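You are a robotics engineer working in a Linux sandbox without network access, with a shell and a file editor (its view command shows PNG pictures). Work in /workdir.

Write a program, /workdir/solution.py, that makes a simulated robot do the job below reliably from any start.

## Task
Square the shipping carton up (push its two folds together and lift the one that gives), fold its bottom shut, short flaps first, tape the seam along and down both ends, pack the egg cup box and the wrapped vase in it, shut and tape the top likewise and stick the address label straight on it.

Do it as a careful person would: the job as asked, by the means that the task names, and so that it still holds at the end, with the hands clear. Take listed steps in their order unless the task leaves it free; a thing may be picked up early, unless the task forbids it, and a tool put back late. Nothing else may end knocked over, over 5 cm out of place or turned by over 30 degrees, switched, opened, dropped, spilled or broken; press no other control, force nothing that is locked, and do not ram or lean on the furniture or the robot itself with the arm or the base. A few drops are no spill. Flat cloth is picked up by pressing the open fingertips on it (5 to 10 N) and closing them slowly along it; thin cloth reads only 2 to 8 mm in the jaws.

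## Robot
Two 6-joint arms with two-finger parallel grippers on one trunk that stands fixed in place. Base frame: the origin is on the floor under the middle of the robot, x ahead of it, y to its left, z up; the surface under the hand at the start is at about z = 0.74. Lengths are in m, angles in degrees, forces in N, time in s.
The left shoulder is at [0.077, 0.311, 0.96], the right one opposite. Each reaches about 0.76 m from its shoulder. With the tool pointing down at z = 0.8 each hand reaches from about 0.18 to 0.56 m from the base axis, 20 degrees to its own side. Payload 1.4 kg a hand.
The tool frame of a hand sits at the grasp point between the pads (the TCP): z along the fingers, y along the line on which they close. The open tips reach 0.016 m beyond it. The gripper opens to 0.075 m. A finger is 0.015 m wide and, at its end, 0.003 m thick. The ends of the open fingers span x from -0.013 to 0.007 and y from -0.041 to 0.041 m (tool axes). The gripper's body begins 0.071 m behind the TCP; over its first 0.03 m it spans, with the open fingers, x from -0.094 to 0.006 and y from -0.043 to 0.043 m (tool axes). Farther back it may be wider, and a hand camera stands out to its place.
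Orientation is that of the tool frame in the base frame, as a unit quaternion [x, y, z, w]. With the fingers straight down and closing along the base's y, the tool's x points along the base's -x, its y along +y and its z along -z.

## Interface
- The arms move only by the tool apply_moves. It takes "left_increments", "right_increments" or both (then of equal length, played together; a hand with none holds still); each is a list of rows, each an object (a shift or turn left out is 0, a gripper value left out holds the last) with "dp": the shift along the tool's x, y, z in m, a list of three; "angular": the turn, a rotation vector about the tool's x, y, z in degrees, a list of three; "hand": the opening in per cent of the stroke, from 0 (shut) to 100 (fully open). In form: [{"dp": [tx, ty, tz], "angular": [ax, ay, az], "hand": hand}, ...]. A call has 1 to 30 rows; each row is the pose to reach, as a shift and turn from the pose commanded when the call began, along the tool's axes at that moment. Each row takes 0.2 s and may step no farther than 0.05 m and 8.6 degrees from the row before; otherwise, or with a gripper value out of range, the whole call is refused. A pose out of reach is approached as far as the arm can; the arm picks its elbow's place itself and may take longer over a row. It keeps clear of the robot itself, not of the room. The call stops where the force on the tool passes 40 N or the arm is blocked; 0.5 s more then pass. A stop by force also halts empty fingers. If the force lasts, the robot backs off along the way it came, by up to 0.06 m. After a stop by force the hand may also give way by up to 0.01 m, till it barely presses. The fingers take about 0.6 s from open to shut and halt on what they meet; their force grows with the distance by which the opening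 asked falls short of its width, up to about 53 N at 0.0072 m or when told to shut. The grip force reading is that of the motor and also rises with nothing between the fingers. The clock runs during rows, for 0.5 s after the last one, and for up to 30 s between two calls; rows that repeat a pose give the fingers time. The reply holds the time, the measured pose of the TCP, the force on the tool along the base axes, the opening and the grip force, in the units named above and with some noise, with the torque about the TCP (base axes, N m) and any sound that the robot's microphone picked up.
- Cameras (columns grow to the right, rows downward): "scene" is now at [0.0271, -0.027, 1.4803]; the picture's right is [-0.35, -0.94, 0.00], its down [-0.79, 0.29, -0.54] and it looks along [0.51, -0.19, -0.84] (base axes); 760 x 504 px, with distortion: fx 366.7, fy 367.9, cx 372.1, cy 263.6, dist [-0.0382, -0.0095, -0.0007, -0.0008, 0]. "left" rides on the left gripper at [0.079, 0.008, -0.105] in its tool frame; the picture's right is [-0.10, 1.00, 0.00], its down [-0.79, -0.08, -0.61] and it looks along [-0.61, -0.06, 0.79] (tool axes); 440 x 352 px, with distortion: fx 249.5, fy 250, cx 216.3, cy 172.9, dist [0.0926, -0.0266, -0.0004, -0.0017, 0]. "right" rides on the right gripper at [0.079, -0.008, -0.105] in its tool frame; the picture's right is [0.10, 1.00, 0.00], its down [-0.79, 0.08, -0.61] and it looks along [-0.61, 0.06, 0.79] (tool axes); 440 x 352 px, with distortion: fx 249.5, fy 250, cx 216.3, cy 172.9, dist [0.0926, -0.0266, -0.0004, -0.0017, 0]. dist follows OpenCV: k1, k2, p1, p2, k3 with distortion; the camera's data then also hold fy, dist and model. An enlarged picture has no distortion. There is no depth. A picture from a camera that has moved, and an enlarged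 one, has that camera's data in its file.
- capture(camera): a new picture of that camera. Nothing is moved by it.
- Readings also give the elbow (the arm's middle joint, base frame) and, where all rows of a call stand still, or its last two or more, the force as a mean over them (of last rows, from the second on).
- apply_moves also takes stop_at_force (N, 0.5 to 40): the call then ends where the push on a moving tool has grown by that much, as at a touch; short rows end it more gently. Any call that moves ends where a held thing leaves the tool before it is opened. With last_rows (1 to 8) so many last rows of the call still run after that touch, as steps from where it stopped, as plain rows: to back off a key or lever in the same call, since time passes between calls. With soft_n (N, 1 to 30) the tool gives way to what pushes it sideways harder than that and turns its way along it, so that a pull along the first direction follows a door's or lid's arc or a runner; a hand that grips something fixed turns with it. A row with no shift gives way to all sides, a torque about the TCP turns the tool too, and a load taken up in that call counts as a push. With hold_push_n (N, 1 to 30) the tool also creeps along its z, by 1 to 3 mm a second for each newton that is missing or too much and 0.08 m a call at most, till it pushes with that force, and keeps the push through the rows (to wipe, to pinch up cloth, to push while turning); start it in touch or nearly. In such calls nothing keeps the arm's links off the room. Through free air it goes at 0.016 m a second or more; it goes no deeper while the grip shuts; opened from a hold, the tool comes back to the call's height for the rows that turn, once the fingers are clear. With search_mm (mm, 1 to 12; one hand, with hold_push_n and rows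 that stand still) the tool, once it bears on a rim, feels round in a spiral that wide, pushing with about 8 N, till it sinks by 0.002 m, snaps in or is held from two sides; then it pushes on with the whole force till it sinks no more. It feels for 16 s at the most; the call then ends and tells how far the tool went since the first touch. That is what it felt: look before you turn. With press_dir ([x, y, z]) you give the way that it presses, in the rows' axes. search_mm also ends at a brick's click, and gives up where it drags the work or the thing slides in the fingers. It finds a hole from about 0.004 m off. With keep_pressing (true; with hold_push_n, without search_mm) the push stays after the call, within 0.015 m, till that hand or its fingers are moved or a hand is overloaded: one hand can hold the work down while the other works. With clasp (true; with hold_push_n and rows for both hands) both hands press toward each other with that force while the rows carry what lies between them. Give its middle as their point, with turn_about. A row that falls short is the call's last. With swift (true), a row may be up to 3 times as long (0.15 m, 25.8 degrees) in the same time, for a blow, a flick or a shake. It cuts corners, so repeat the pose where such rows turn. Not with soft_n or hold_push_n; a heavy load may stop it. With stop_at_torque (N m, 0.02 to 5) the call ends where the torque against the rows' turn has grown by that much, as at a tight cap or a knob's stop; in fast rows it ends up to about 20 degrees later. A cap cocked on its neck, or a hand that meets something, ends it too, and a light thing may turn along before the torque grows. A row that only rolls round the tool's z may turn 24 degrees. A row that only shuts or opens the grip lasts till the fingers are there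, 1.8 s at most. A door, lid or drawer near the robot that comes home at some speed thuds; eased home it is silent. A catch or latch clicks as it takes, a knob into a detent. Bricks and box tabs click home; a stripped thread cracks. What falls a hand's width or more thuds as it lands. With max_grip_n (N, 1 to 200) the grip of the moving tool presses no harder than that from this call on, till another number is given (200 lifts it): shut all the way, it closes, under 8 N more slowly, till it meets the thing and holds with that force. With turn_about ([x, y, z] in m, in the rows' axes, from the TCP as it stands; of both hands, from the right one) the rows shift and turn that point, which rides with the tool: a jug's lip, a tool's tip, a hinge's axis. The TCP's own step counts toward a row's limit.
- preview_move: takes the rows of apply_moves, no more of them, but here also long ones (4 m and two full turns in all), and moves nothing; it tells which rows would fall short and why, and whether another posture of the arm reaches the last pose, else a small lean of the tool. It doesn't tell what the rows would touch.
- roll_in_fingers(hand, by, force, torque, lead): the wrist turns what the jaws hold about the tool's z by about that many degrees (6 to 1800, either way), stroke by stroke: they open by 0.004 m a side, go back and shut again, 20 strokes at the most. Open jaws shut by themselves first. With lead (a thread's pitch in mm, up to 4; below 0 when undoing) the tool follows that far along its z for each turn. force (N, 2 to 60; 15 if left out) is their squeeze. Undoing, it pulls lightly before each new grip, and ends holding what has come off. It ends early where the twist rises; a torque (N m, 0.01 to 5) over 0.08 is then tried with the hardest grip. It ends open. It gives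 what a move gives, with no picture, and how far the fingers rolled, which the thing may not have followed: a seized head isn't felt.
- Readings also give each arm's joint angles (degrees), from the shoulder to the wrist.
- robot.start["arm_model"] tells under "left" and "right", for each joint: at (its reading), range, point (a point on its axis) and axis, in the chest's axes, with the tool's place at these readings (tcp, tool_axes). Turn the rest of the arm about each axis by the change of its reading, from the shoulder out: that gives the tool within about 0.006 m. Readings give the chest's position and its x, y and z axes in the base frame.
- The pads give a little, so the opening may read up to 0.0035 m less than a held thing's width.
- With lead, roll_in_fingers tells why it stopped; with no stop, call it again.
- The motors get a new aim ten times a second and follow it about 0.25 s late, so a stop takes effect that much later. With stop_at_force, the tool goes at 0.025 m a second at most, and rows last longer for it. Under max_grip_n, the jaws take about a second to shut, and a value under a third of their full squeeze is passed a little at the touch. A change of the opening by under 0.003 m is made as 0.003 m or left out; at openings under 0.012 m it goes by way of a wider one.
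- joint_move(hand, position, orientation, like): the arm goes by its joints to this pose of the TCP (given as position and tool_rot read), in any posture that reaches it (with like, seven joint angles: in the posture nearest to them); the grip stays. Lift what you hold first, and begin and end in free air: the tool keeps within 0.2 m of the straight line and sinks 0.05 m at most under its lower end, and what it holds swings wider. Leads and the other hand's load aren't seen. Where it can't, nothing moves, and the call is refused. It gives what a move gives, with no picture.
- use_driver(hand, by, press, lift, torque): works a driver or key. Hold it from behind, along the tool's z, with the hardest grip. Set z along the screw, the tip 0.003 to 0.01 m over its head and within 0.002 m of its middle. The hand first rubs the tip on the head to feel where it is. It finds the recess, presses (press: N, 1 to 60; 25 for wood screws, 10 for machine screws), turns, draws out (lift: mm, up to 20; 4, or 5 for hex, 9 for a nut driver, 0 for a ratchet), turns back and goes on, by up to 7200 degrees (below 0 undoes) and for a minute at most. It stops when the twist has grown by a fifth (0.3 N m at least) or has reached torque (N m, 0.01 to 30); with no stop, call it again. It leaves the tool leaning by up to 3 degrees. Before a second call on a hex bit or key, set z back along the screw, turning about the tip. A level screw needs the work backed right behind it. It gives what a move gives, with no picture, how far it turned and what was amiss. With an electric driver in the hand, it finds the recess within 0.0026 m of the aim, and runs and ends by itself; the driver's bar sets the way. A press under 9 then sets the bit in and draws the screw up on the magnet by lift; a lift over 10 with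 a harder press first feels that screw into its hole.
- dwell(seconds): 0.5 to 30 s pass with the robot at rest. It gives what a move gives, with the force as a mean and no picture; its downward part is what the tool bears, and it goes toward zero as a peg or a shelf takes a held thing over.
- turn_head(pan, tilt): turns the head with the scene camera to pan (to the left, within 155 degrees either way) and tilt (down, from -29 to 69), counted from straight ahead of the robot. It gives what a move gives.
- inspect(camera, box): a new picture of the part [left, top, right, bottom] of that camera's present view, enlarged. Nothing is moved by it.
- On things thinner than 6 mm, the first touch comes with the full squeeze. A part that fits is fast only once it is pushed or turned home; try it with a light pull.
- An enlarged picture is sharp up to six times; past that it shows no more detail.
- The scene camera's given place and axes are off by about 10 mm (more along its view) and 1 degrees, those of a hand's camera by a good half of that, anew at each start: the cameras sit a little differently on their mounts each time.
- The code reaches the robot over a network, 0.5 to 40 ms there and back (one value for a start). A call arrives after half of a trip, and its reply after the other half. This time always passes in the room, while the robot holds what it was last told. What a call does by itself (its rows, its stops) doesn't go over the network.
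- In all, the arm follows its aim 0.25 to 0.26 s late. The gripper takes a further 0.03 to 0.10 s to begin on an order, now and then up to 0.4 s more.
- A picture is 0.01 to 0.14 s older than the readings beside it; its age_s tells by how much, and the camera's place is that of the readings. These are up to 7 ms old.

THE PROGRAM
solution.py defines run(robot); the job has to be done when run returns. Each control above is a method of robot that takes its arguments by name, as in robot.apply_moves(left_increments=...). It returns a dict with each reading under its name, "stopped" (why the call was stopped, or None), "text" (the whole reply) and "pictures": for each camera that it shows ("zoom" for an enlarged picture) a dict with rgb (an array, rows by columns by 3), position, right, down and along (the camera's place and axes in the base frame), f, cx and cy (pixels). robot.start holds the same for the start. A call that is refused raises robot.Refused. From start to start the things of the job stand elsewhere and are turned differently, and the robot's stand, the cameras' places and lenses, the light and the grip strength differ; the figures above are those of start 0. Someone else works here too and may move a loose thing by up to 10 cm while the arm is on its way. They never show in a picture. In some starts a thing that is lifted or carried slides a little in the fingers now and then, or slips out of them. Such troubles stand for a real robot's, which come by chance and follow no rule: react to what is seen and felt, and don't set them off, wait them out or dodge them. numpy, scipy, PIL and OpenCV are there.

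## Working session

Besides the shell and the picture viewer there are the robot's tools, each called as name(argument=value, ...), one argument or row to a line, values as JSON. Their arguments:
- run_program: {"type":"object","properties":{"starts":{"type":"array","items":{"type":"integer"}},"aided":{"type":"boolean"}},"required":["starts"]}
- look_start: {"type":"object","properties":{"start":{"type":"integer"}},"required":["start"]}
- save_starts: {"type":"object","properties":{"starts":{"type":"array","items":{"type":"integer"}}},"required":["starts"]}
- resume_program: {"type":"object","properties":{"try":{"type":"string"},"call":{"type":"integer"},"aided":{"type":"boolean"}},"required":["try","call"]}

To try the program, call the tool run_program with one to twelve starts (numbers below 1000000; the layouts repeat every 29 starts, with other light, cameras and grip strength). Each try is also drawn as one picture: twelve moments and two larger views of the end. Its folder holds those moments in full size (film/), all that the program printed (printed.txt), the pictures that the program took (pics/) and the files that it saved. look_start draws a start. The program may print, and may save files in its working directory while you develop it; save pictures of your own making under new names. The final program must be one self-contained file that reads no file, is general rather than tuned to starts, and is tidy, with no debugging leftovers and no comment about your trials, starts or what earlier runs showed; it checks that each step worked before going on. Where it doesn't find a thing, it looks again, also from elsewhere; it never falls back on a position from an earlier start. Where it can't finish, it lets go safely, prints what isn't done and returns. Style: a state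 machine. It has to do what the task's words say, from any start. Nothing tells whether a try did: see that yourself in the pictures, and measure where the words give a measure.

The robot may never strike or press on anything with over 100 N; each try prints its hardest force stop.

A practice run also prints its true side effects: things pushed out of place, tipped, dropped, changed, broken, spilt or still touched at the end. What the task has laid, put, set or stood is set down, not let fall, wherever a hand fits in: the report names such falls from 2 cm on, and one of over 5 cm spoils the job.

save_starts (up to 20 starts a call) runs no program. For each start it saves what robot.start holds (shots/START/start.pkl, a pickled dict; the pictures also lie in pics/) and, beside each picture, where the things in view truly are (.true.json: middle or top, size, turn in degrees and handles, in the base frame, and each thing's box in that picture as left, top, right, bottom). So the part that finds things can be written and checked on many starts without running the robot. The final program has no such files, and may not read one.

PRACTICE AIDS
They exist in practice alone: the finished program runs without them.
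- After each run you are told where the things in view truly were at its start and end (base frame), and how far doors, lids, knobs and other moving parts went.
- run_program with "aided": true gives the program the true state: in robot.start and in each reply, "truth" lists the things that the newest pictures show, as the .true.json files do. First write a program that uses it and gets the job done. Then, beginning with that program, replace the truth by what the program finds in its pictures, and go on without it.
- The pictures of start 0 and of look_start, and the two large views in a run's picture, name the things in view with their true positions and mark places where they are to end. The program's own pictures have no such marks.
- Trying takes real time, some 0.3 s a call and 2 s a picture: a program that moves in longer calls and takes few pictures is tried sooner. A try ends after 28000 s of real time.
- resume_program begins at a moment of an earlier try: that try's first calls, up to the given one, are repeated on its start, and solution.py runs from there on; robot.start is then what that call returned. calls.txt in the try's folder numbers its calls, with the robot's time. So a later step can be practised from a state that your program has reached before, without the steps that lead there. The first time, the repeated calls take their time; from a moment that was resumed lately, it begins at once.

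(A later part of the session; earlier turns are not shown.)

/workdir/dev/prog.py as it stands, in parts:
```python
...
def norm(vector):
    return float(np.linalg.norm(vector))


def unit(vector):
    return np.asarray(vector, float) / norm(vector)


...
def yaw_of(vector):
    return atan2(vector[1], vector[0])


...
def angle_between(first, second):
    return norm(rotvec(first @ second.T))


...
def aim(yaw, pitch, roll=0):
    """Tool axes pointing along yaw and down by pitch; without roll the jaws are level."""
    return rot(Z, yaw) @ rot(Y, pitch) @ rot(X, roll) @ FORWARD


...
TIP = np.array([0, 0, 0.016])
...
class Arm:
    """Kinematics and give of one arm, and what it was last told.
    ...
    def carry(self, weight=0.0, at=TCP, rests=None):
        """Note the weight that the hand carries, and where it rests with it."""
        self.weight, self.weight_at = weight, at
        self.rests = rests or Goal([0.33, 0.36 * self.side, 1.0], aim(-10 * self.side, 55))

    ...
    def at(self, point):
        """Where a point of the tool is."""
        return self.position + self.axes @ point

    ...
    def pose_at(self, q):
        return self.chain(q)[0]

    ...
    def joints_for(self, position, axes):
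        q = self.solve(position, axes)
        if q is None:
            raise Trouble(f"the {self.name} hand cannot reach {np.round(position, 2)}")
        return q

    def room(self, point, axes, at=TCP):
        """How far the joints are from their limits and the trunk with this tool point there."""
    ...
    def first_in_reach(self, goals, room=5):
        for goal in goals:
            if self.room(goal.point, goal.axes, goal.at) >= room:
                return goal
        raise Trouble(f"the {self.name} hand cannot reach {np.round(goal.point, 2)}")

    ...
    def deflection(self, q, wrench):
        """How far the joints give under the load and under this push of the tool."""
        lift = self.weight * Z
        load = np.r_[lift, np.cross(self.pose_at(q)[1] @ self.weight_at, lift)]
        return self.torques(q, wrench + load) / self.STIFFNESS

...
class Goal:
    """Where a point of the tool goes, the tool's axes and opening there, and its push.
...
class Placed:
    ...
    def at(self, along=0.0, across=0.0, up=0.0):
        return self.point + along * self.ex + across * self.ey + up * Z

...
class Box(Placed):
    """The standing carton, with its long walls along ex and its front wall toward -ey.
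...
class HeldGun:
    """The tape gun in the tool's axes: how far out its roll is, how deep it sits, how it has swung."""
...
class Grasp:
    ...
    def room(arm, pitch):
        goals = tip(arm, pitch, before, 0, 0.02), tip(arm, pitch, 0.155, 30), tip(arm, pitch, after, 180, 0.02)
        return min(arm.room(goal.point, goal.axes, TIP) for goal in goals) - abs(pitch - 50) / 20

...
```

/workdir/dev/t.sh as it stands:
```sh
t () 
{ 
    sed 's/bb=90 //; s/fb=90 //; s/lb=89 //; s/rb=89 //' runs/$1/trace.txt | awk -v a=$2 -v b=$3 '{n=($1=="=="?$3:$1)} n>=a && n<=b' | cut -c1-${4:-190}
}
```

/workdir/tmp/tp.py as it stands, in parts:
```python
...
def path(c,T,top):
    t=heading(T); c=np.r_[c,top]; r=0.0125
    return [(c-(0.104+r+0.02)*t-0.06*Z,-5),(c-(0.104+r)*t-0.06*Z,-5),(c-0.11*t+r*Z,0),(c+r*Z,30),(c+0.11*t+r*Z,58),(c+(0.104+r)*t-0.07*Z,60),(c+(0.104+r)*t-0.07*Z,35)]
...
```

```bash
cd /workdir; for d in runs/119_start* runs/117_start4 runs/117_start19 runs/107_start0; do echo $d; grep "pop_open" $d/trace.txt | awk '{split($2,a,":"); print a[2], $0}' | cut -d' ' -f2- | awk 'NR>0' | grep -v "0\.3[23][0-9],-*0.36" | grep -n "" | awk -F'[ :]' '{print}' | grep -E "F\[[-0-9]+,[-0-9]+,([4-9]|1[0-9])\] w0.0" | cut -c1-160 | head -6; done
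```

```text
runs/119_start19
6:134 pop_open:1458 | l [0.433,0.263,0.738] d[1,2,-2] r1 F[0,1,8] w0.0 | r [0.41,-0.117,0.74] d[0,-2,0] r0 F[-1,0,6] w11.9
8:136 pop_open:1464 | l [0.432,0.261,0.739] d[0,-4,-1] r1 F[-1,3,7] w0.0 | r [0.418,-0.051,0.784] d[5,26,13] r6 F[1,1,-1] w33.8
9:137 pop_open:1475 | l [0.433,0.265,0.739] d[1,0,-1] r1 F[-2,0,7] w0.0 | r [0.418,-0.073,0.767] d[6,6,8] r3 F[-2,-1,0] w33.8
18:155 pop_open:1458 | l [0.439,0.275,0.739] d[8,3,-1] r2 F[-2,1,7] w0.0 | r [0.417,-0.103,0.741] d[5,1,1] r1 F[-1,0,5] w11.9
20:157 pop_open:1464 | l [0.438,0.274,0.74] d[6,-4,0] r2 F[0,3,5] w0.0 | r [0.414,-0.061,0.769] d[0,4,-3] r1 F[2,-4,-1] w31.3
21:158 pop_open:1466 | l [0.437,0.269,0.74] d[6,-9,0] r2 F[1,18,4] w0.0 | r [0.411,-0.045,0.806] d[-3,9,4] r2 F[-1,-20,6] w30.6
runs/119_start22
5:141 pop_open:1458 | l [0.423,0.259,0.739] d[9,2,-1] r2 F[0,1,8] w0.0 | r [0.439,-0.119,0.741] d[1,0,1] r1 F[-2,0,5] w11.8
7:143 pop_open:1464 | l [0.423,0.257,0.74] d[9,-3,0] r2 F[-2,4,8] w0.0 | r [0.437,-0.056,0.785] d[1,26,13] r5 F[3,2,0] w31.9
8:144 pop_open:1475 | l [0.423,0.261,0.739] d[9,0,-1] r2 F[0,1,7] w0.0 | r [0.438,-0.078,0.768] d[2,6,9] r2 F[-2,0,0] w31.9
14:160 pop_open:1458 | l [0.417,0.268,0.739] d[4,2,-1] r1 F[-2,2,9] w0.0 | r [0.442,-0.108,0.741] d[5,2,1] r1 F[0,0,6] w11.8
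16:162 pop_open:1464 | l [0.417,0.266,0.74] d[4,-3,0] r1 F[-2,4,9] w0.0 | r [0.437,-0.071,0.768] d[2,2,-4] r1 F[3,-5,-1] w29.4
17:163 pop_open:1466 | l [0.416,0.262,0.741] d[3,-7,1] r1 F[-2,17,6] w0.0 | r [0.433,-0.053,0.81] d[-1,10,8] r3 F[0,-21,7] w28.6
runs/119_start23
4:125 pop_open:1458 | l [0.438,0.291,0.738] d[2,1,-2] r1 F[-1,1,8] w0.0 | r [0.427,-0.087,0.74] d[3,1,0] r1 F[0,0,6] w12.0
6:127 pop_open:1464 | l [0.438,0.289,0.739] d[2,-3,-1] r1 F[-2,4,8] w0.0 | r [0.431,-0.022,0.785] d[6,28,14] r7 F[2,1,-1] w30.9
7:128 pop_open:1475 | l [0.438,0.292,0.738] d[2,0,-2] r1 F[-1,0,8] w0.0 | r [0.43,-0.043,0.767] d[5,9,7] r3 F[-2,-1,0] w30.9
15:145 pop_open:1458 | l [0.433,0.3,0.738] d[-1,1,-2] r1 F[0,2,10] w0.0 | r [0.425,-0.079,0.74] d[1,-1,0] r1 F[0,2,3] w11.7
17:147 pop_open:1464 | l [0.433,0.299,0.739] d[-1,-3,-1] r1 F[-1,4,8] w0.0 | r [0.427,-0.037,0.769] d[2,3,-2] r1 F[3,-3,0] w32.4
18:148 pop_open:1466 | l [0.433,0.295,0.74] d[-1,-7,0] r1 F[1,18,7] w0.0 | r [0.423,-0.014,0.822] d[-2,16,20] r5 F[-1,-19,8] w31.5
runs/119_start8
6:127 pop_open:1458 | l [0.418,0.257,0.739] d[-1,2,-1] r1 F[0,1,11] w0.0 | r [0.432,-0.123,0.74] d[0,-1,0] r0 F[2,2,5] w11.9
8:129 pop_open:1464 | l [0.417,0.256,0.74] d[-1,-4,0] r1 F[-2,4,8] w0.0 | r [0.43,-0.057,0.78] d[-1,26,9] r5 F[3,0,-1] w33.8
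9:130 pop_open:1475 | l [0.417,0.259,0.739] d[-1,0,-1] r0 F[1,1,8] w0.0 | r [0.431,-0.081,0.765] d[0,5,6] r2 F[-2,-1,0] w33.8
16:147 pop_open:1458 | l [0.421,0.266,0.739] d[4,2,-1] r1 F[0,2,8] w0.0 | r [0.434,-0.112,0.74] d[1,0,0] r0 F[0,-2,4] w11.9
18:149 pop_open:1464 | l [0.421,0.264,0.74] d[4,-3,0] r1 F[-2,4,8] w0.0 | r [0.43,-0.073,0.769] d[-1,2,-2] r1 F[2,-5,-1] w31.3
19:150 pop_open:1466 | l [0.42,0.26,0.742] d[2,-8,2] r2 F[-2,19,8] w0.0 | r [0.426,-0.054,0.813] d[-4,11,11] r3 F[1,-20,7] w30.4
runs/117_start4
6:118 pop_open:1420 | l [0.436,0.265,0.738] d[-1,1,-2] r1 F[0,0,8] w0.0 | r [0.411,-0.113,0.739] d[0,-1,-1] r0 F[1,0,6] w12.1
8:120 pop_open:1426 | l [0.435,0.264,0.739] d[-2,-3,-1] r0 F[0,5,8] w0.0 | r [0.414,-0.074,0.771] d[1,1,-1] r0 F[2,-5,-1] w31.6
9:121 pop_open:1428 | l [0.433,0.259,0.74] d[-4,-8,0] r1 F[1,18,9] w0.0 | r [0.413,-0.055,0.812] d[0,9,10] r3 F[-2,-21,8] w30.8
10:122 pop_open:1429 | l [0.434,0.263,0.739] d[-3,-4,-1] r1 F[-1,6,7] w0.0 | r [0.42,0.001,0.871] d[4,32,24] r8 F[-1,-4,4] w32.0
11:123 pop_open:1431 | l [0.435,0.264,0.738] d[-2,-3,-2] r1 F[-4,2,8] w0.0 | r [0.42,-0.004,0.866] d[2,7,4] r2 F[-4,-5,4] w31.6
12:124 pop_open:1431 | l [0.435,0.265,0.738] d[-2,-2,-2] r0 F[-2,1,8] w0.0 | r [0.42,0.013,0.875] d[1,2,1] r1 F[-3,-5,4] w31.6
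runs/117_start19
6:171 pop_open:1420 | l [0.427,0.264,0.738] d[4,2,-2] r1 F[0,0,8] w0.0 | r [0.417,-0.117,0.74] d[-1,-2,0] r1 F[0,0,4] w11.9
8:173 pop_open:1426 | l [0.426,0.262,0.739] d[3,-4,-1] r1 F[0,3,7] w0.0 | r [0.421,-0.051,0.783] d[3,26,12] r5 F[3,1,-1] w33.8
9:174 pop_open:1437 | l [0.427,0.266,0.738] d[3,0,-2] r1 F[-1,0,6] w0.0 | r [0.421,-0.074,0.767] d[3,5,8] r2 F[-2,0,0] w33.8
runs/107_start0
6:110 pop_open:1349 | l [0.427,0.257,0.741] d[1,1,1] r0 F[1,2,10] w0.0 | r [0.408,-0.123,0.739] d[-2,-1,-1] r0 F[0,0,4] w11.9 :: lw=2 front [0.423, 0.143, 0.742
8:114 pop_open:1355 | l [0.427,0.255,0.742] d[0,-4,2] r1 F[0,5,11] w0.0 | r [0.407,-0.082,0.767] d[-4,2,-4] r1 F[2,-4,-1] w33.5 :: lw=2 front [0.422, 0.154, 0.7
9:116 pop_open:1357 | l [0.425,0.251,0.744] d[-1,-8,4] r1 F[1,20,9] w0.0 | r [0.402,-0.068,0.801] d[-10,5,-1] r2 F[-1,-22,5] w32.3 :: lw=21 front [0.421, 0.154,
10:118 pop_open:1358 | l [0.426,0.255,0.742] d[0,-4,2] r1 F[-1,6,8] w0.0 | r [0.409,-0.017,0.864] d[-5,23,17] r6 F[-2,-6,6] w33.6 :: lw=58 front [0.421, 0.154, 
11:120 pop_open:1361 | l [0.427,0.256,0.742] d[0,-3,2] r1 F[-1,2,8] w0.0 | r [0.412,-0.017,0.864] d[-2,3,1] r1 F[-3,-7,6] w33.6 :: lw=58 front [0.423, 0.154, 0.
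12:122 pop_open:1361 | l [0.426,0.257,0.741] d[0,-2,1] r1 F[-1,1,9] w0.0 | r [0.414,0.001,0.873] d[-1,-1,0] r1 F[-4,-6,5] w33.6 :: lw=66 front [0.422, 0.154, 0.
```

```bash
cd /workdir; . dev/t.sh; t 119_start22 274 310 170; grep -n "drag_gun" runs/119_start8/trace.txt | cut -c1-150 | head -40; grep -i "blocked" runs/119_start22/texts.txt | head -3 | cut -c1-400
```

```text
== TAKE_GUN 274
275 look_at_gun:2279 | r [0.209,-0.558,0.995] d[-1,2,-5] r1 F[0,2,-1] w0.0
277 measure_gun ([0.771, -0.317], -85) err [-9.0, 4.0] 0.1
277 find_gun ([0.771, -0.317], -85) err [-9.0, 4.0] 0.1
278 look_at_gun:2284 | r [0.331,-0.36,1.002] d[1,0,2] r1 F[0,0,0] w0.0
279 drag_gun:1753 | r [0.747,-0.34,0.864] d[-6,1,-10] r2 F[-3,1,0] w0.0
280 measure_gun ([0.784, -0.313], -88) err [2.0, 7.0] -3.2
281 drag_gun:1755 | r [0.78,-0.343,0.809] d[-3,-1,-5] r1 F[-5,2,1] w0.0
282 drag_gun:1756 | r [0.773,-0.343,0.83] d[3,-1,7] r1 F[-4,1,1] w0.0
283 drag_gun:1756 | r [0.772,-0.342,0.828] d[2,0,5] r1 F[1,0,0] w0.0
284 drag_gun:1756 | r [0.77,-0.34,0.824] d[0,1,1] r0 F[0,0,1] w0.0
285 drag_gun:1757 | r [0.794,-0.342,0.797] d[0,0,-1] r0 F[0,1,1] w0.0
286 recover:2141 | l [0.329,0.36,1.001] d[0,0,0] r0 F[0,0,0] w0.0 | r [0.781,-0.342,0.807] d[0,0,0] r0 F[1,0,0] w0.0
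287 recover:2146 | l [0.319,0.362,1.039] d[1,1,2] r1 F[0,0,-1] w0.0
288 recover:2146 | r [0.761,-0.342,0.823] d[-4,0,-15] r2 F[4,-1,0] w0.0
289 recover:2146 | r [0.749,-0.341,0.91] d[1,1,-10] r1 F[3,-1,0] w0.0
290 recover:2146 | r [0.743,-0.339,0.993] d[2,2,-12] r1 F[0,0,-1] w0.0
291 recover:2146 | l [0.33,0.36,0.999] d[0,0,-1] r0 F[0,1,1] w0.0 | r [0.329,-0.359,1.003] d[-1,1,3] r0 F[1,0,2] w0.0
== TAKE_GUN 295
296 look_at_gun:2279 | r [0.208,-0.558,0.995] d[-2,2,-5] r1 F[-1,2,-1] w0.0
298 measure_gun ([0.771, -0.316], -85) err [-8.0, 4.0] -0.0
298 find_gun ([0.771, -0.316], -85) err [-8.0, 4.0] -0.0
299 look_at_gun:2284 | r [0.33,-0.36,1.002] d[0,0,2] r1 F[1,0,1] w0.0
300 drag_gun:1753 | r [0.748,-0.339,0.867] d[-5,1,-7] r2 F[-4,1,0] w0.0
301 measure_gun ([0.789, -0.318], -86) err [10.0, 2.0] -0.7
302 drag_gun:1755 | r [0.78,-0.343,0.812] d[-2,-2,-2] r1 F[-4,0,0] w0.0
303 drag_gun:1756 | r [0.77,-0.338,0.825] d[0,2,2] r0 F[-5,1,1] w0.0
304 drag_gun:1757 | r [0.793,-0.341,0.798] d[0,1,-1] r0 F[0,0,0] w0.0
305 recover:2141 | l [0.33,0.36,0.996] d[0,0,0] r0 F[1,0,0] w0.0 | r [0.78,-0.34,0.807] d[0,1,0] r0 F[1,0,0] w0.0
306 recover:2146 | l [0.32,0.362,1.034] d[2,0,1] r1 F[0,-1,0] w0.0
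307 recover:2146 | r [0.76,-0.34,0.824] d[-4,1,-15] r2 F[4,0,-1] w0.0
308 recover:2146 | r [0.748,-0.339,0.907] d[1,1,-13] r1 F[2,-1,0] w0.0
309 recover:2146 | r [0.741,-0.338,0.994] d[2,2,-12] r1 F[0,0,0] w0.0
310 recover:2146 | l [0.33,0.361,1.001] d[0,1,1] r0 F[0,2,0] w0.0 | r [0.33,-0.357,1.004] d[0,3,4] r2 F[0,0,1] w0.0
237:281 drag_gun:1753 | r [0.714,-0.286,0.867] d[-6,1,-7] r2 F[-4,0,-1] w0.0
239:283 drag_gun:1755 | r [0.75,-0.288,0.815] d[0,-1,1] r0 F[-4,0,0] w0.0
240:284 drag_gun:1757 | r [0.759,-0.29,0.796] d[-1,-4,2] r1 F[-4,-1,9] w0.0
241:285 drag_gun:1758 | r [0.718,-0.283,0.792] d[-2,5,-2] r1 F[3,0,9] w0.0
242:286 drag_gun:1758 | r [0.679,-0.286,0.791] d[-1,2,-3] r0 F[4,1,7] w0.0
243:287 drag_gun:1758 | r [0.682,-0.284,0.796] d[0,0,0] r0 F[-1,-1,0] w0.0
285 stopped in row 7 (right hand): the arm was blocked (hand on something outside); the commanded pose is now the measured one
```

```bash
cd /workdir; for s in 19 8; do echo "#### $s"; awk '/^== TAPE_OVER/{p=1} /^== LAY_GUN|^== SET_GUN/{p=0} p' runs/119_start$s/trace.txt | sed 's/bb=90 //; s/fb=90 //' | cut -c1-150 | awk '/^== TAPE_OVER/{n++} n==1|| (n==3 && FILENAME!="x")' | head -75; done; cat dev/legs.py
```

```text
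#### 19
== TAPE_OVER 353
354 over_the_edge:1942 | r [0.372,0.033,0.924] d[0,0,1] r0 F[0,0,2] w22.0
355 roll:1871 | r [0.37,0.034,0.924] d[3,-1,1] r1 F[0,-1,2] w22.0
356 roll:1871 | r [0.363,0.036,0.924] d[2,-1,1] r1 F[1,1,0] w22.0 ~rip
357 roll:1871 | r [0.357,0.04,0.924] d[1,1,1] r0 F[0,-1,-1] w22.0
358 roll:1871 | r [0.333,0.039,0.893] d[-18,-3,-30] r6 F[0,0,-4] w22.0
359 over_the_edge:1948 | r [0.34,0.033,0.895] d[6,-16,0] r3 F[-1,1,-3] w22.0 ~rip
== TAPE_DOWN 361
362 roll:1871 | r [0.348,0.039,0.898] d[2,-6,3] r1 F[-4,1,-3] w22.0
363 roll:1871 | r [0.349,0.043,0.886] d[4,-2,5] r1 F[-4,2,-2] w22.0
364 roll:1871 | r [0.348,0.041,0.869] d[3,-4,2] r1 F[-4,1,-4] w22.0
365 roll:1871 | r [0.348,0.041,0.868] d[3,-4,2] r1 F[-3,1,-3] w22.0
366 roll:1871 | r [0.349,0.042,0.881] d[4,-3,0] r1 F[-2,3,-6] w22.0
367 roll:1871 | r [0.349,0.04,0.894] d[4,-4,0] r1 F[-2,4,-4] w22.0
368 roll:1871 | r [0.348,0.039,0.903] d[3,-6,0] r1 F[-2,2,-5] w22.0
369 roll:1871 | r [0.348,0.039,0.897] d[3,-6,2] r1 F[-3,1,-3] w22.0
370 roll:1871 | r [0.349,0.041,0.884] d[4,-3,4] r1 F[-3,2,-2] w22.0
371 roll:1871 | r [0.348,0.041,0.867] d[3,-4,1] r1 F[-4,1,-4] w22.0
372 roll:1871 | r [0.348,0.039,0.859] d[3,-5,1] r1 F[-4,-1,-2] w22.0
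373 roll:1871 | r [0.347,0.039,0.852] d[2,-6,0] r1 F[-4,0,-3] w22.0
374 roll:1871 | r [0.348,0.04,0.847] d[3,-5,2] r1 F[-4,-1,-4] w22.0
375 roll:1871 | r [0.352,0.041,0.845] d[3,-2,-1] r1 F[-4,1,-7] w22.0
376 roll:1871 | r [0.352,0.042,0.847] d[3,-1,0] r1 F[-5,1,-5] w22.0
377 roll:1871 | r [0.352,0.045,0.852] d[3,2,6] r1 F[-4,1,-6] w22.0 ~snap
378 down_the_end:1973 | r [0.305,0.062,0.85] d[-7,3,-6] r2 F[1,0,-6] w22.0
== CHECK_TAPE 380
381 unhold:1897 | l [0.488,0.011,0.978] d[3,-1,4] r2 F[0,1,0] w0.0
382 lift_off:1978 | l [0.488,0.165,1.011] d[2,2,-3] r1 F[1,1,-1] w0.0
383 lift_off:1979 | l [0.329,0.359,1.003] d[-1,-1,3] r0 F[1,1,0] w0.0
384 lift_off:1980 | r [0.304,0.062,0.979] d[-2,0,-1] r0 F[-1,0,-5] w22.0
385 lift_off:1981 | r [0.5,-0.252,1.045] d[0,-2,-5] r1 F[1,0,-4] w22.0
386 find_box ([0.463, -0.018], -23) skew -4 flaps [88.0, 87.0, 84.0, 83.0] err [3.0, -1.0] 0.4 lb=90 lw=87 rb=91 front [0.429, -0.082, 0.864] -23/90
== TAPE_OVER2 695
696 over_the_edge:1942 | r [0.37,0.029,0.858] d[0,1,1] r0 F[0,0,2] w22.0
697 roll:1871 | r [0.367,0.03,0.858] d[2,-1,1] r0 F[1,-1,1] w22.0
698 roll:1871 | r [0.36,0.032,0.858] d[0,-1,1] r0 F[1,0,1] w22.0 ~rip
699 roll:1871 | r [0.353,0.034,0.858] d[0,-2,1] r0 F[0,-1,1] w22.0
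700 roll:1871 | r [0.33,0.034,0.823] d[-19,-4,-35] r6 F[0,-2,-4] w22.0
701 over_the_edge:1948 | r [0.335,0.031,0.825] d[4,-14,-5] r3 F[-2,0,-2] w22.0
== TAPE_DOWN2 703
704 roll:1871 | r [0.339,0.037,0.828] d[0,-4,-1] r1 F[-5,2,-3] w22.0
705 roll:1871 | r [0.341,0.041,0.816] d[2,-1,1] r1 F[-5,0,-3] w22.0 ~rip
706 roll:1871 | r [0.342,0.045,0.809] d[3,3,8] r1 F[-4,1,-2] w22.0 ~rip
707 roll:1871 | r [0.341,0.042,0.794] d[2,0,1] r1 F[-5,1,-3] w22.0 ~snap, rip
708 roll:1871 | r [0.341,0.042,0.794] d[0,0,-1] r0 F[-4,2,-6] w22.0
709 roll:1871 | r [0.341,0.042,0.795] d[0,1,1] r0 F[-4,2,-6] w22.0 ~snap, rip, snap, rip
710 down_the_end:1973 | r [0.299,0.058,0.795] d[-5,1,-10] r2 F[0,0,-6] w22.0
== CHECK_TAPE2 712
713 unhold:1897 | l [0.486,0.011,0.908] d[0,1,3] r1 F[0,0,0] w0.0
714 lift_off:1978 | l [0.486,0.162,0.944] d[1,2,-1] r1 F[1,0,-1] w0.0
715 lift_off:1979 | l [0.329,0.36,1.005] d[-1,0,5] r1 F[1,-1,0] w0.0
716 lift_off:1980 | r [0.303,0.06,0.914] d[4,1,3] r1 F[0,0,-4] w22.0 ~snap
717 lift_off:1981 | r [0.5,-0.254,1.04] d[0,-4,-10] r2 F[-2,0,-5] w22.0
718 find_box ([0.444, -0.003], -23) skew -1 flaps [89.0, 87.0, 84.0, 84.0] err [2.0, 0.0] 0.1 bt=90 ft=90 lb=89 lt=90 lw=89 rb=89 rt=90 front [0.414, 
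#### 8
== TAPE_OVER 357
358 over_the_edge:1942 | r [0.361,0.029,0.923] d[-1,0,1] r0 F[0,0,0] w21.8
359 roll:1871 | r [0.358,0.031,0.923] d[2,-1,1] r0 F[1,0,0] w21.8 ~rip
360 roll:1871 | r [0.351,0.036,0.923] d[0,2,1] r0 F[1,-1,2] w21.8
361 roll:1871 | r [0.344,0.038,0.923] d[-1,2,0] r1 F[0,-1,1] w21.8
362 roll:1871 | r [0.323,0.034,0.888] d[-17,-6,-34] r6 F[0,-1,-4] w21.8
363 over_the_edge:1948 | r [0.331,0.03,0.891] d[5,-17,-4] r3 F[-1,1,-3] w21.8
== TAPE_DOWN 365
366 roll:1871 | r [0.34,0.033,0.896] d[4,-8,3] r2 F[-4,2,-3] w21.8 ~rip
367 roll:1871 | r [0.341,0.036,0.886] d[5,-5,6] r2 F[-6,1,-2] w21.8
368 roll:1871 | r [0.343,0.034,0.871] d[7,-7,5] r2 F[-4,0,-3] w21.8
369 roll:1871 | r [0.341,0.032,0.859] d[5,-9,1] r2 F[-4,0,-3] w21.8
370 roll:1871 | r [0.341,0.032,0.851] d[5,-10,0] r2 F[-5,-1,-2] w21.8
371 roll:1871 | r [0.341,0.032,0.845] d[5,-9,1] r2 F[-4,-2,-4] w21.8
372 roll:1871 | r [0.347,0.034,0.846] d[3,-3,1] r1 F[-5,2,-5] w21.8
373 roll:1871 | r [0.347,0.036,0.847] d[3,-2,2] r1 F[-3,2,-5] w21.8
374 roll:1871 | r [0.35,0.038,0.853] d[6,0,8] r2 F[-5,1,-5] w21.8 ~snap
375 down_the_end:1973 | r [0.303,0.053,0.849] d[-4,-2,-6] r1 F[0,1,-5] w21.8
== CHECK_TAPE 377
378 unhold:1897 | l [0.48,0.003,0.984] d[4,-2,10] r2 F[0,1,-1] w0.0
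379 lift_off:1978 | l [0.479,0.158,1.009] d[3,3,-5] r1 F[0,1,-2] w0.0
380 lift_off:1979 | l [0.329,0.359,1.0] d[-1,-1,0] r0 F[0,0,1] w0.0
381 lift_off:1980 | r [0.306,0.057,0.979] d[1,2,-1] r0 F[0,0,-5] w21.8
382 lift_off:1981 | r [0.502,-0.254,1.045] d[2,-4,-5] r2 F[1,0,-3] w21.8 ~rip, snap
383 find_box ([0.444, -0.012], -23) skew -3 flaps [90.0, 81.0, 81.0, 84.0] err [-3.0, -1.0] -0.4 lb=90 lw=87 rb=90 front [0.417, -0.076, 0.864] -22/90
"rectify the near end wall at each checkpoint after taping"
import sys; sys.path.insert(0,'/workdir/dev')
from off import *
ims=[]
for run in sys.argv[1:]:
    R=replies('/workdir/runs/'+run)
    for f in sorted(glob.glob(f'/workdir/runs/{run}/ck*.state')):
        name=os.path.basename(f); n=int(name[2:5])
        if not re.search('LAY_GUN|STICK_LABEL2',name): continue
        k,_,T,job=exp.Loose(open(f,'rb')).load(); b=job.box
        m=max(m for _,m,r in R if m<n and 'zoom' in r['pictures'] and r['pictures']['zoom']['shape'][1]>500 and 'file' in r['pictures']['zoom'])
        p=pic(job,R,m); side=heading(b.yaw+90+b.skew)
        P=np.array([[b.at(-0.102,0,b.high+0.001-d)-a*side for a in np.arange(-0.075,0.075,0.001)] for d in np.arange(-0.015,0.12,0.001)])
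        px=p.project(P).astype(np.float32); im=cv2.remap(p.rgb[:,:,::-1].copy(),px[...,0],px[...,1],cv2.INTER_LINEAR)
        im=cv2.resize(np.clip(im*1.6,0,255).astype(np.uint8),None,fx=2,fy=2)
        for d in range(0,110,10): cv2.line(im,(0,2*(d+15)),(12 if d%50 else 30,2*(d+15)),(255,255,255),1)
        cv2.putText(im,run+' '+name[2:14],(3,12),0,0.42,(0,255,255),1); ims.append(im)
        s=p.sample(p.saturation,P); print(run,name[:16],np.round((s[15::6,62:88].mean(1)-s[15::6,np.r_[25:42,108:125]].mean(1))*100).astype(int))
while len(ims)%5: ims.append(ims[0]*0)
cv2.imwrite('/workdir/tmp/c.png',np.vstack([np.hstack(ims[i:i+5]) for i in range(0,len(ims),5)]))
```

```bash
cd /workdir; cat > tmp/give.py <<'E'
import sys; sys.path.insert(0,'dev')
from prog import *
L,R=Arm('left'),Arm('right')
def give(name,arm,point,axes,push,at=TIP):
    point=np.array(point,float); push=np.array(push,float)
    q=arm.joints_for(point-axes@at,axes); w=np.r_[push,np.cross(axes@at,push)]
    d=arm.deflection(q,w); d0=arm.deflection(q,np.zeros(6))
    print(f"{name:34s} |F|={norm(push):4.1f} tcp={1000*norm(arm.pose_at(q+d)[0]-arm.pose_at(q)[0]):4.0f} ang={angle_between(arm.pose_at(q+d)[1],arm.pose_at(q)[1]):4.1f}",np.round(d,1))
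def drag(p,P,pull=0):
    p=np.array(p); o=unit((p-R.base)*(1,1,0))
    g=R.first_in_reach([Goal(p,aim(yaw_of(o),pitch,90),at=TIP) for pitch in range(55,19,-5)],room=4)
    return g.axes,-pull*o-P*Z,o
for n,p0,p,P,pull in (('22 blocked',[.794,-.342,.797],[.794,-.342,.797],7,0),('8 ok',[.759,-.29,.796],[.759,-.29,.796],7,0),('8 blocked',[.759,-.29,.796],[.68,-.29,.796],7,3.3),
   ('22 5',[.794,-.342,.797],[.794,-.342,.797],5,0),('22 5 pull',[.794,-.342,.797],[.76,-.342,.797],5,2.8),('8 5 pull',[.759,-.29,.796],[.68,-.29,.796],5,2.8)):
    a,f,o=drag(p0,P,pull); give(n,R,p,a,f)
b=Box(0.445,-0.005,-24,0.179)
for h in (0.179,0.11):
  give('hold14',L,b.at(-0.05,0,h),aim(-24,56),-14*Z)
  for F,B,pitch,along in((12,0,48,.04),(12,3,48,.04),(15,3,48,.04),(15,3,54,.04),(15,3,58,.04),(14,2,52,.04)):
    try: give(f'hold {F} back {B} pitch {pitch} room {L.room(b.at(along,0.02,h),aim(-64,pitch),TIP):.0f}',L,b.at(along,0.02,h),aim(-64,pitch),-F*Z-B*b.ex)
    except Trouble as t: print(t)
held=HeldGun(); R.carry(3.7,np.array([0.085,-0.018,0.005]))
for F in (0,5,7):
  for lean in (56,38):
    give(f'near {F} lean {lean}',R,b.at(-0.115,0,0.179-0.05),aim(66,4,-lean),F*b.ex,held.roller)
give('seam 7',R,b.at(0.05,0,0.19),aim(66,0,0),-7*Z,held.roller)
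give('seam 7',R,b.at(-0.08,0,0.19),aim(66,0,-50),-7*Z,held.roller)
for F in (4.5,5.5,7): give(f'far {F}',R,b.at(0.115,0,0.14),aim(66,0,0),-F*b.ex,held.roller)
E
python3 tmp/give.py; grep -h "blocked" runs/*/texts.txt | wc -l
```

```text
22 blocked                         |F|= 7.0 tcp=  97 ang=14.2 [ 0.   3.6  2.3  8.3 -1.3 -1.4]
8 ok                               |F|= 7.0 tcp=  85 ang=12.7 [ 0.   3.4  2.1  7.1 -1.5 -1.2]
8 blocked                          |F|= 7.7 tcp=  99 ang=16.6 [ 0.   3.4  2.7 10.5 -1.1 -1.8]
22 5                               |F|= 5.0 tcp=  69 ang=10.1 [ 0.   2.6  1.6  5.9 -0.9 -1. ]
22 5 pull                          |F|= 5.7 tcp=  83 ang=13.1 [-0.   2.8  2.1  8.2 -0.4 -1.4]
8 5 pull                           |F|= 5.7 tcp=  74 ang=12.5 [ 0.   2.5  2.   8.  -0.7 -1.4]
hold14                             |F|=14.0 tcp=  80 ang=16.0 [ 0.   4.2  3.5  8.2 -1.4 -0. ]
hold 12 back 0 pitch 48 room 39    |F|=12.0 tcp=  84 ang=15.8 [0.  4.3 3.2 8.1 2.8 0. ]
hold 12 back 3 pitch 48 room 39    |F|=12.4 tcp= 101 ang=20.3 [-0.2  4.4  3.7 11.9  2.  -0.5]
hold 15 back 3 pitch 48 room 39    |F|=15.3 tcp= 121 ang=24.3 [-0.2  5.5  4.5 14.   2.7 -0.5]
hold 15 back 3 pitch 54 room 38    |F|=15.3 tcp= 110 ang=22.6 [-0.2  5.5  4.3 12.5  2.2 -0.5]
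hold 15 back 3 pitch 58 room 37    |F|=15.3 tcp= 103 ang=21.3 [-0.2  5.5  4.1 11.4  1.7 -0.5]
hold 14 back 2 pitch 52 room 38    |F|=14.1 tcp= 102 ang=20.4 [-0.1  5.1  3.9 11.1  2.4 -0.3]
hold14                             |F|=14.0 tcp=  83 ang=15.7 [ 0.   4.2  3.3  8.2 -1.4 -0. ]
hold 12 back 0 pitch 48 room 39    |F|=12.0 tcp=  87 ang=15.7 [ 0.   4.3  3.   8.1  2.8 -0. ]
hold 12 back 3 pitch 48 room 39    |F|=12.4 tcp= 107 ang=20.5 [-0.2  4.6  3.7 11.9  2.  -0.5]
hold 15 back 3 pitch 48 room 39    |F|=15.3 tcp= 128 ang=24.4 [-0.2  5.6  4.4 14.   2.7 -0.5]
hold 15 back 3 pitch 54 room 38    |F|=15.3 tcp= 118 ang=22.7 [-0.2  5.7  4.3 12.5  2.2 -0.5]
hold 15 back 3 pitch 58 room 37    |F|=15.3 tcp= 111 ang=21.5 [-0.2  5.7  4.2 11.4  1.7 -0.5]
hold 14 back 2 pitch 52 room 38    |F|=14.1 tcp= 109 ang=20.4 [-0.1  5.2  3.9 11.1  2.4 -0.3]
near 0 lean 56                     |F|= 0.0 tcp=  34 ang= 6.4 [ 0.  -1.  -1.  -4.4 -0.2 -2.5]
near 0 lean 38                     |F|= 0.0 tcp=  40 ang= 7.6 [ 0.  -1.1 -1.2 -5.  -0.1 -2. ]
near 5 lean 56                     |F|= 5.0 tcp=  41 ang=10.0 [-1.5 -1.  -0.7 -3.2 -5.  -7.3]
near 5 lean 38                     |F|= 5.0 tcp=  52 ang=12.3 [-1.5 -1.1 -1.2 -4.9 -4.9 -8.2]
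near 7 lean 56                     |F|= 7.0 tcp=  48 ang=12.6 [-2.1 -0.9 -0.6 -2.7 -6.9 -9.2]
near 7 lean 38                     |F|= 7.0 tcp=  60 ang=15.2 [ -2.1  -1.1  -1.2  -4.9  -6.8 -10.6]
seam 7                             |F|= 7.0 tcp=  21 ang= 2.5 [ 0.   1.   0.8  1.9 -0.  -1.9]
seam 7                             |F|= 7.0 tcp=  35 ang= 7.4 [0.  0.9 1.1 4.2 0.  4.2]
far 4.5                            |F|= 4.5 tcp=  32 ang= 8.1 [ 1.4 -1.3 -0.3  1.3  4.3  5.9]
far 5.5                            |F|= 5.5 tcp=  38 ang=10.8 [ 1.7 -1.2 -0.1  2.5  5.2  7.3]
far 7                              |F|= 7.0 tcp=  48 ang=15.1 [ 2.1 -1.1  0.2  4.2  6.7  9.4]
5
```

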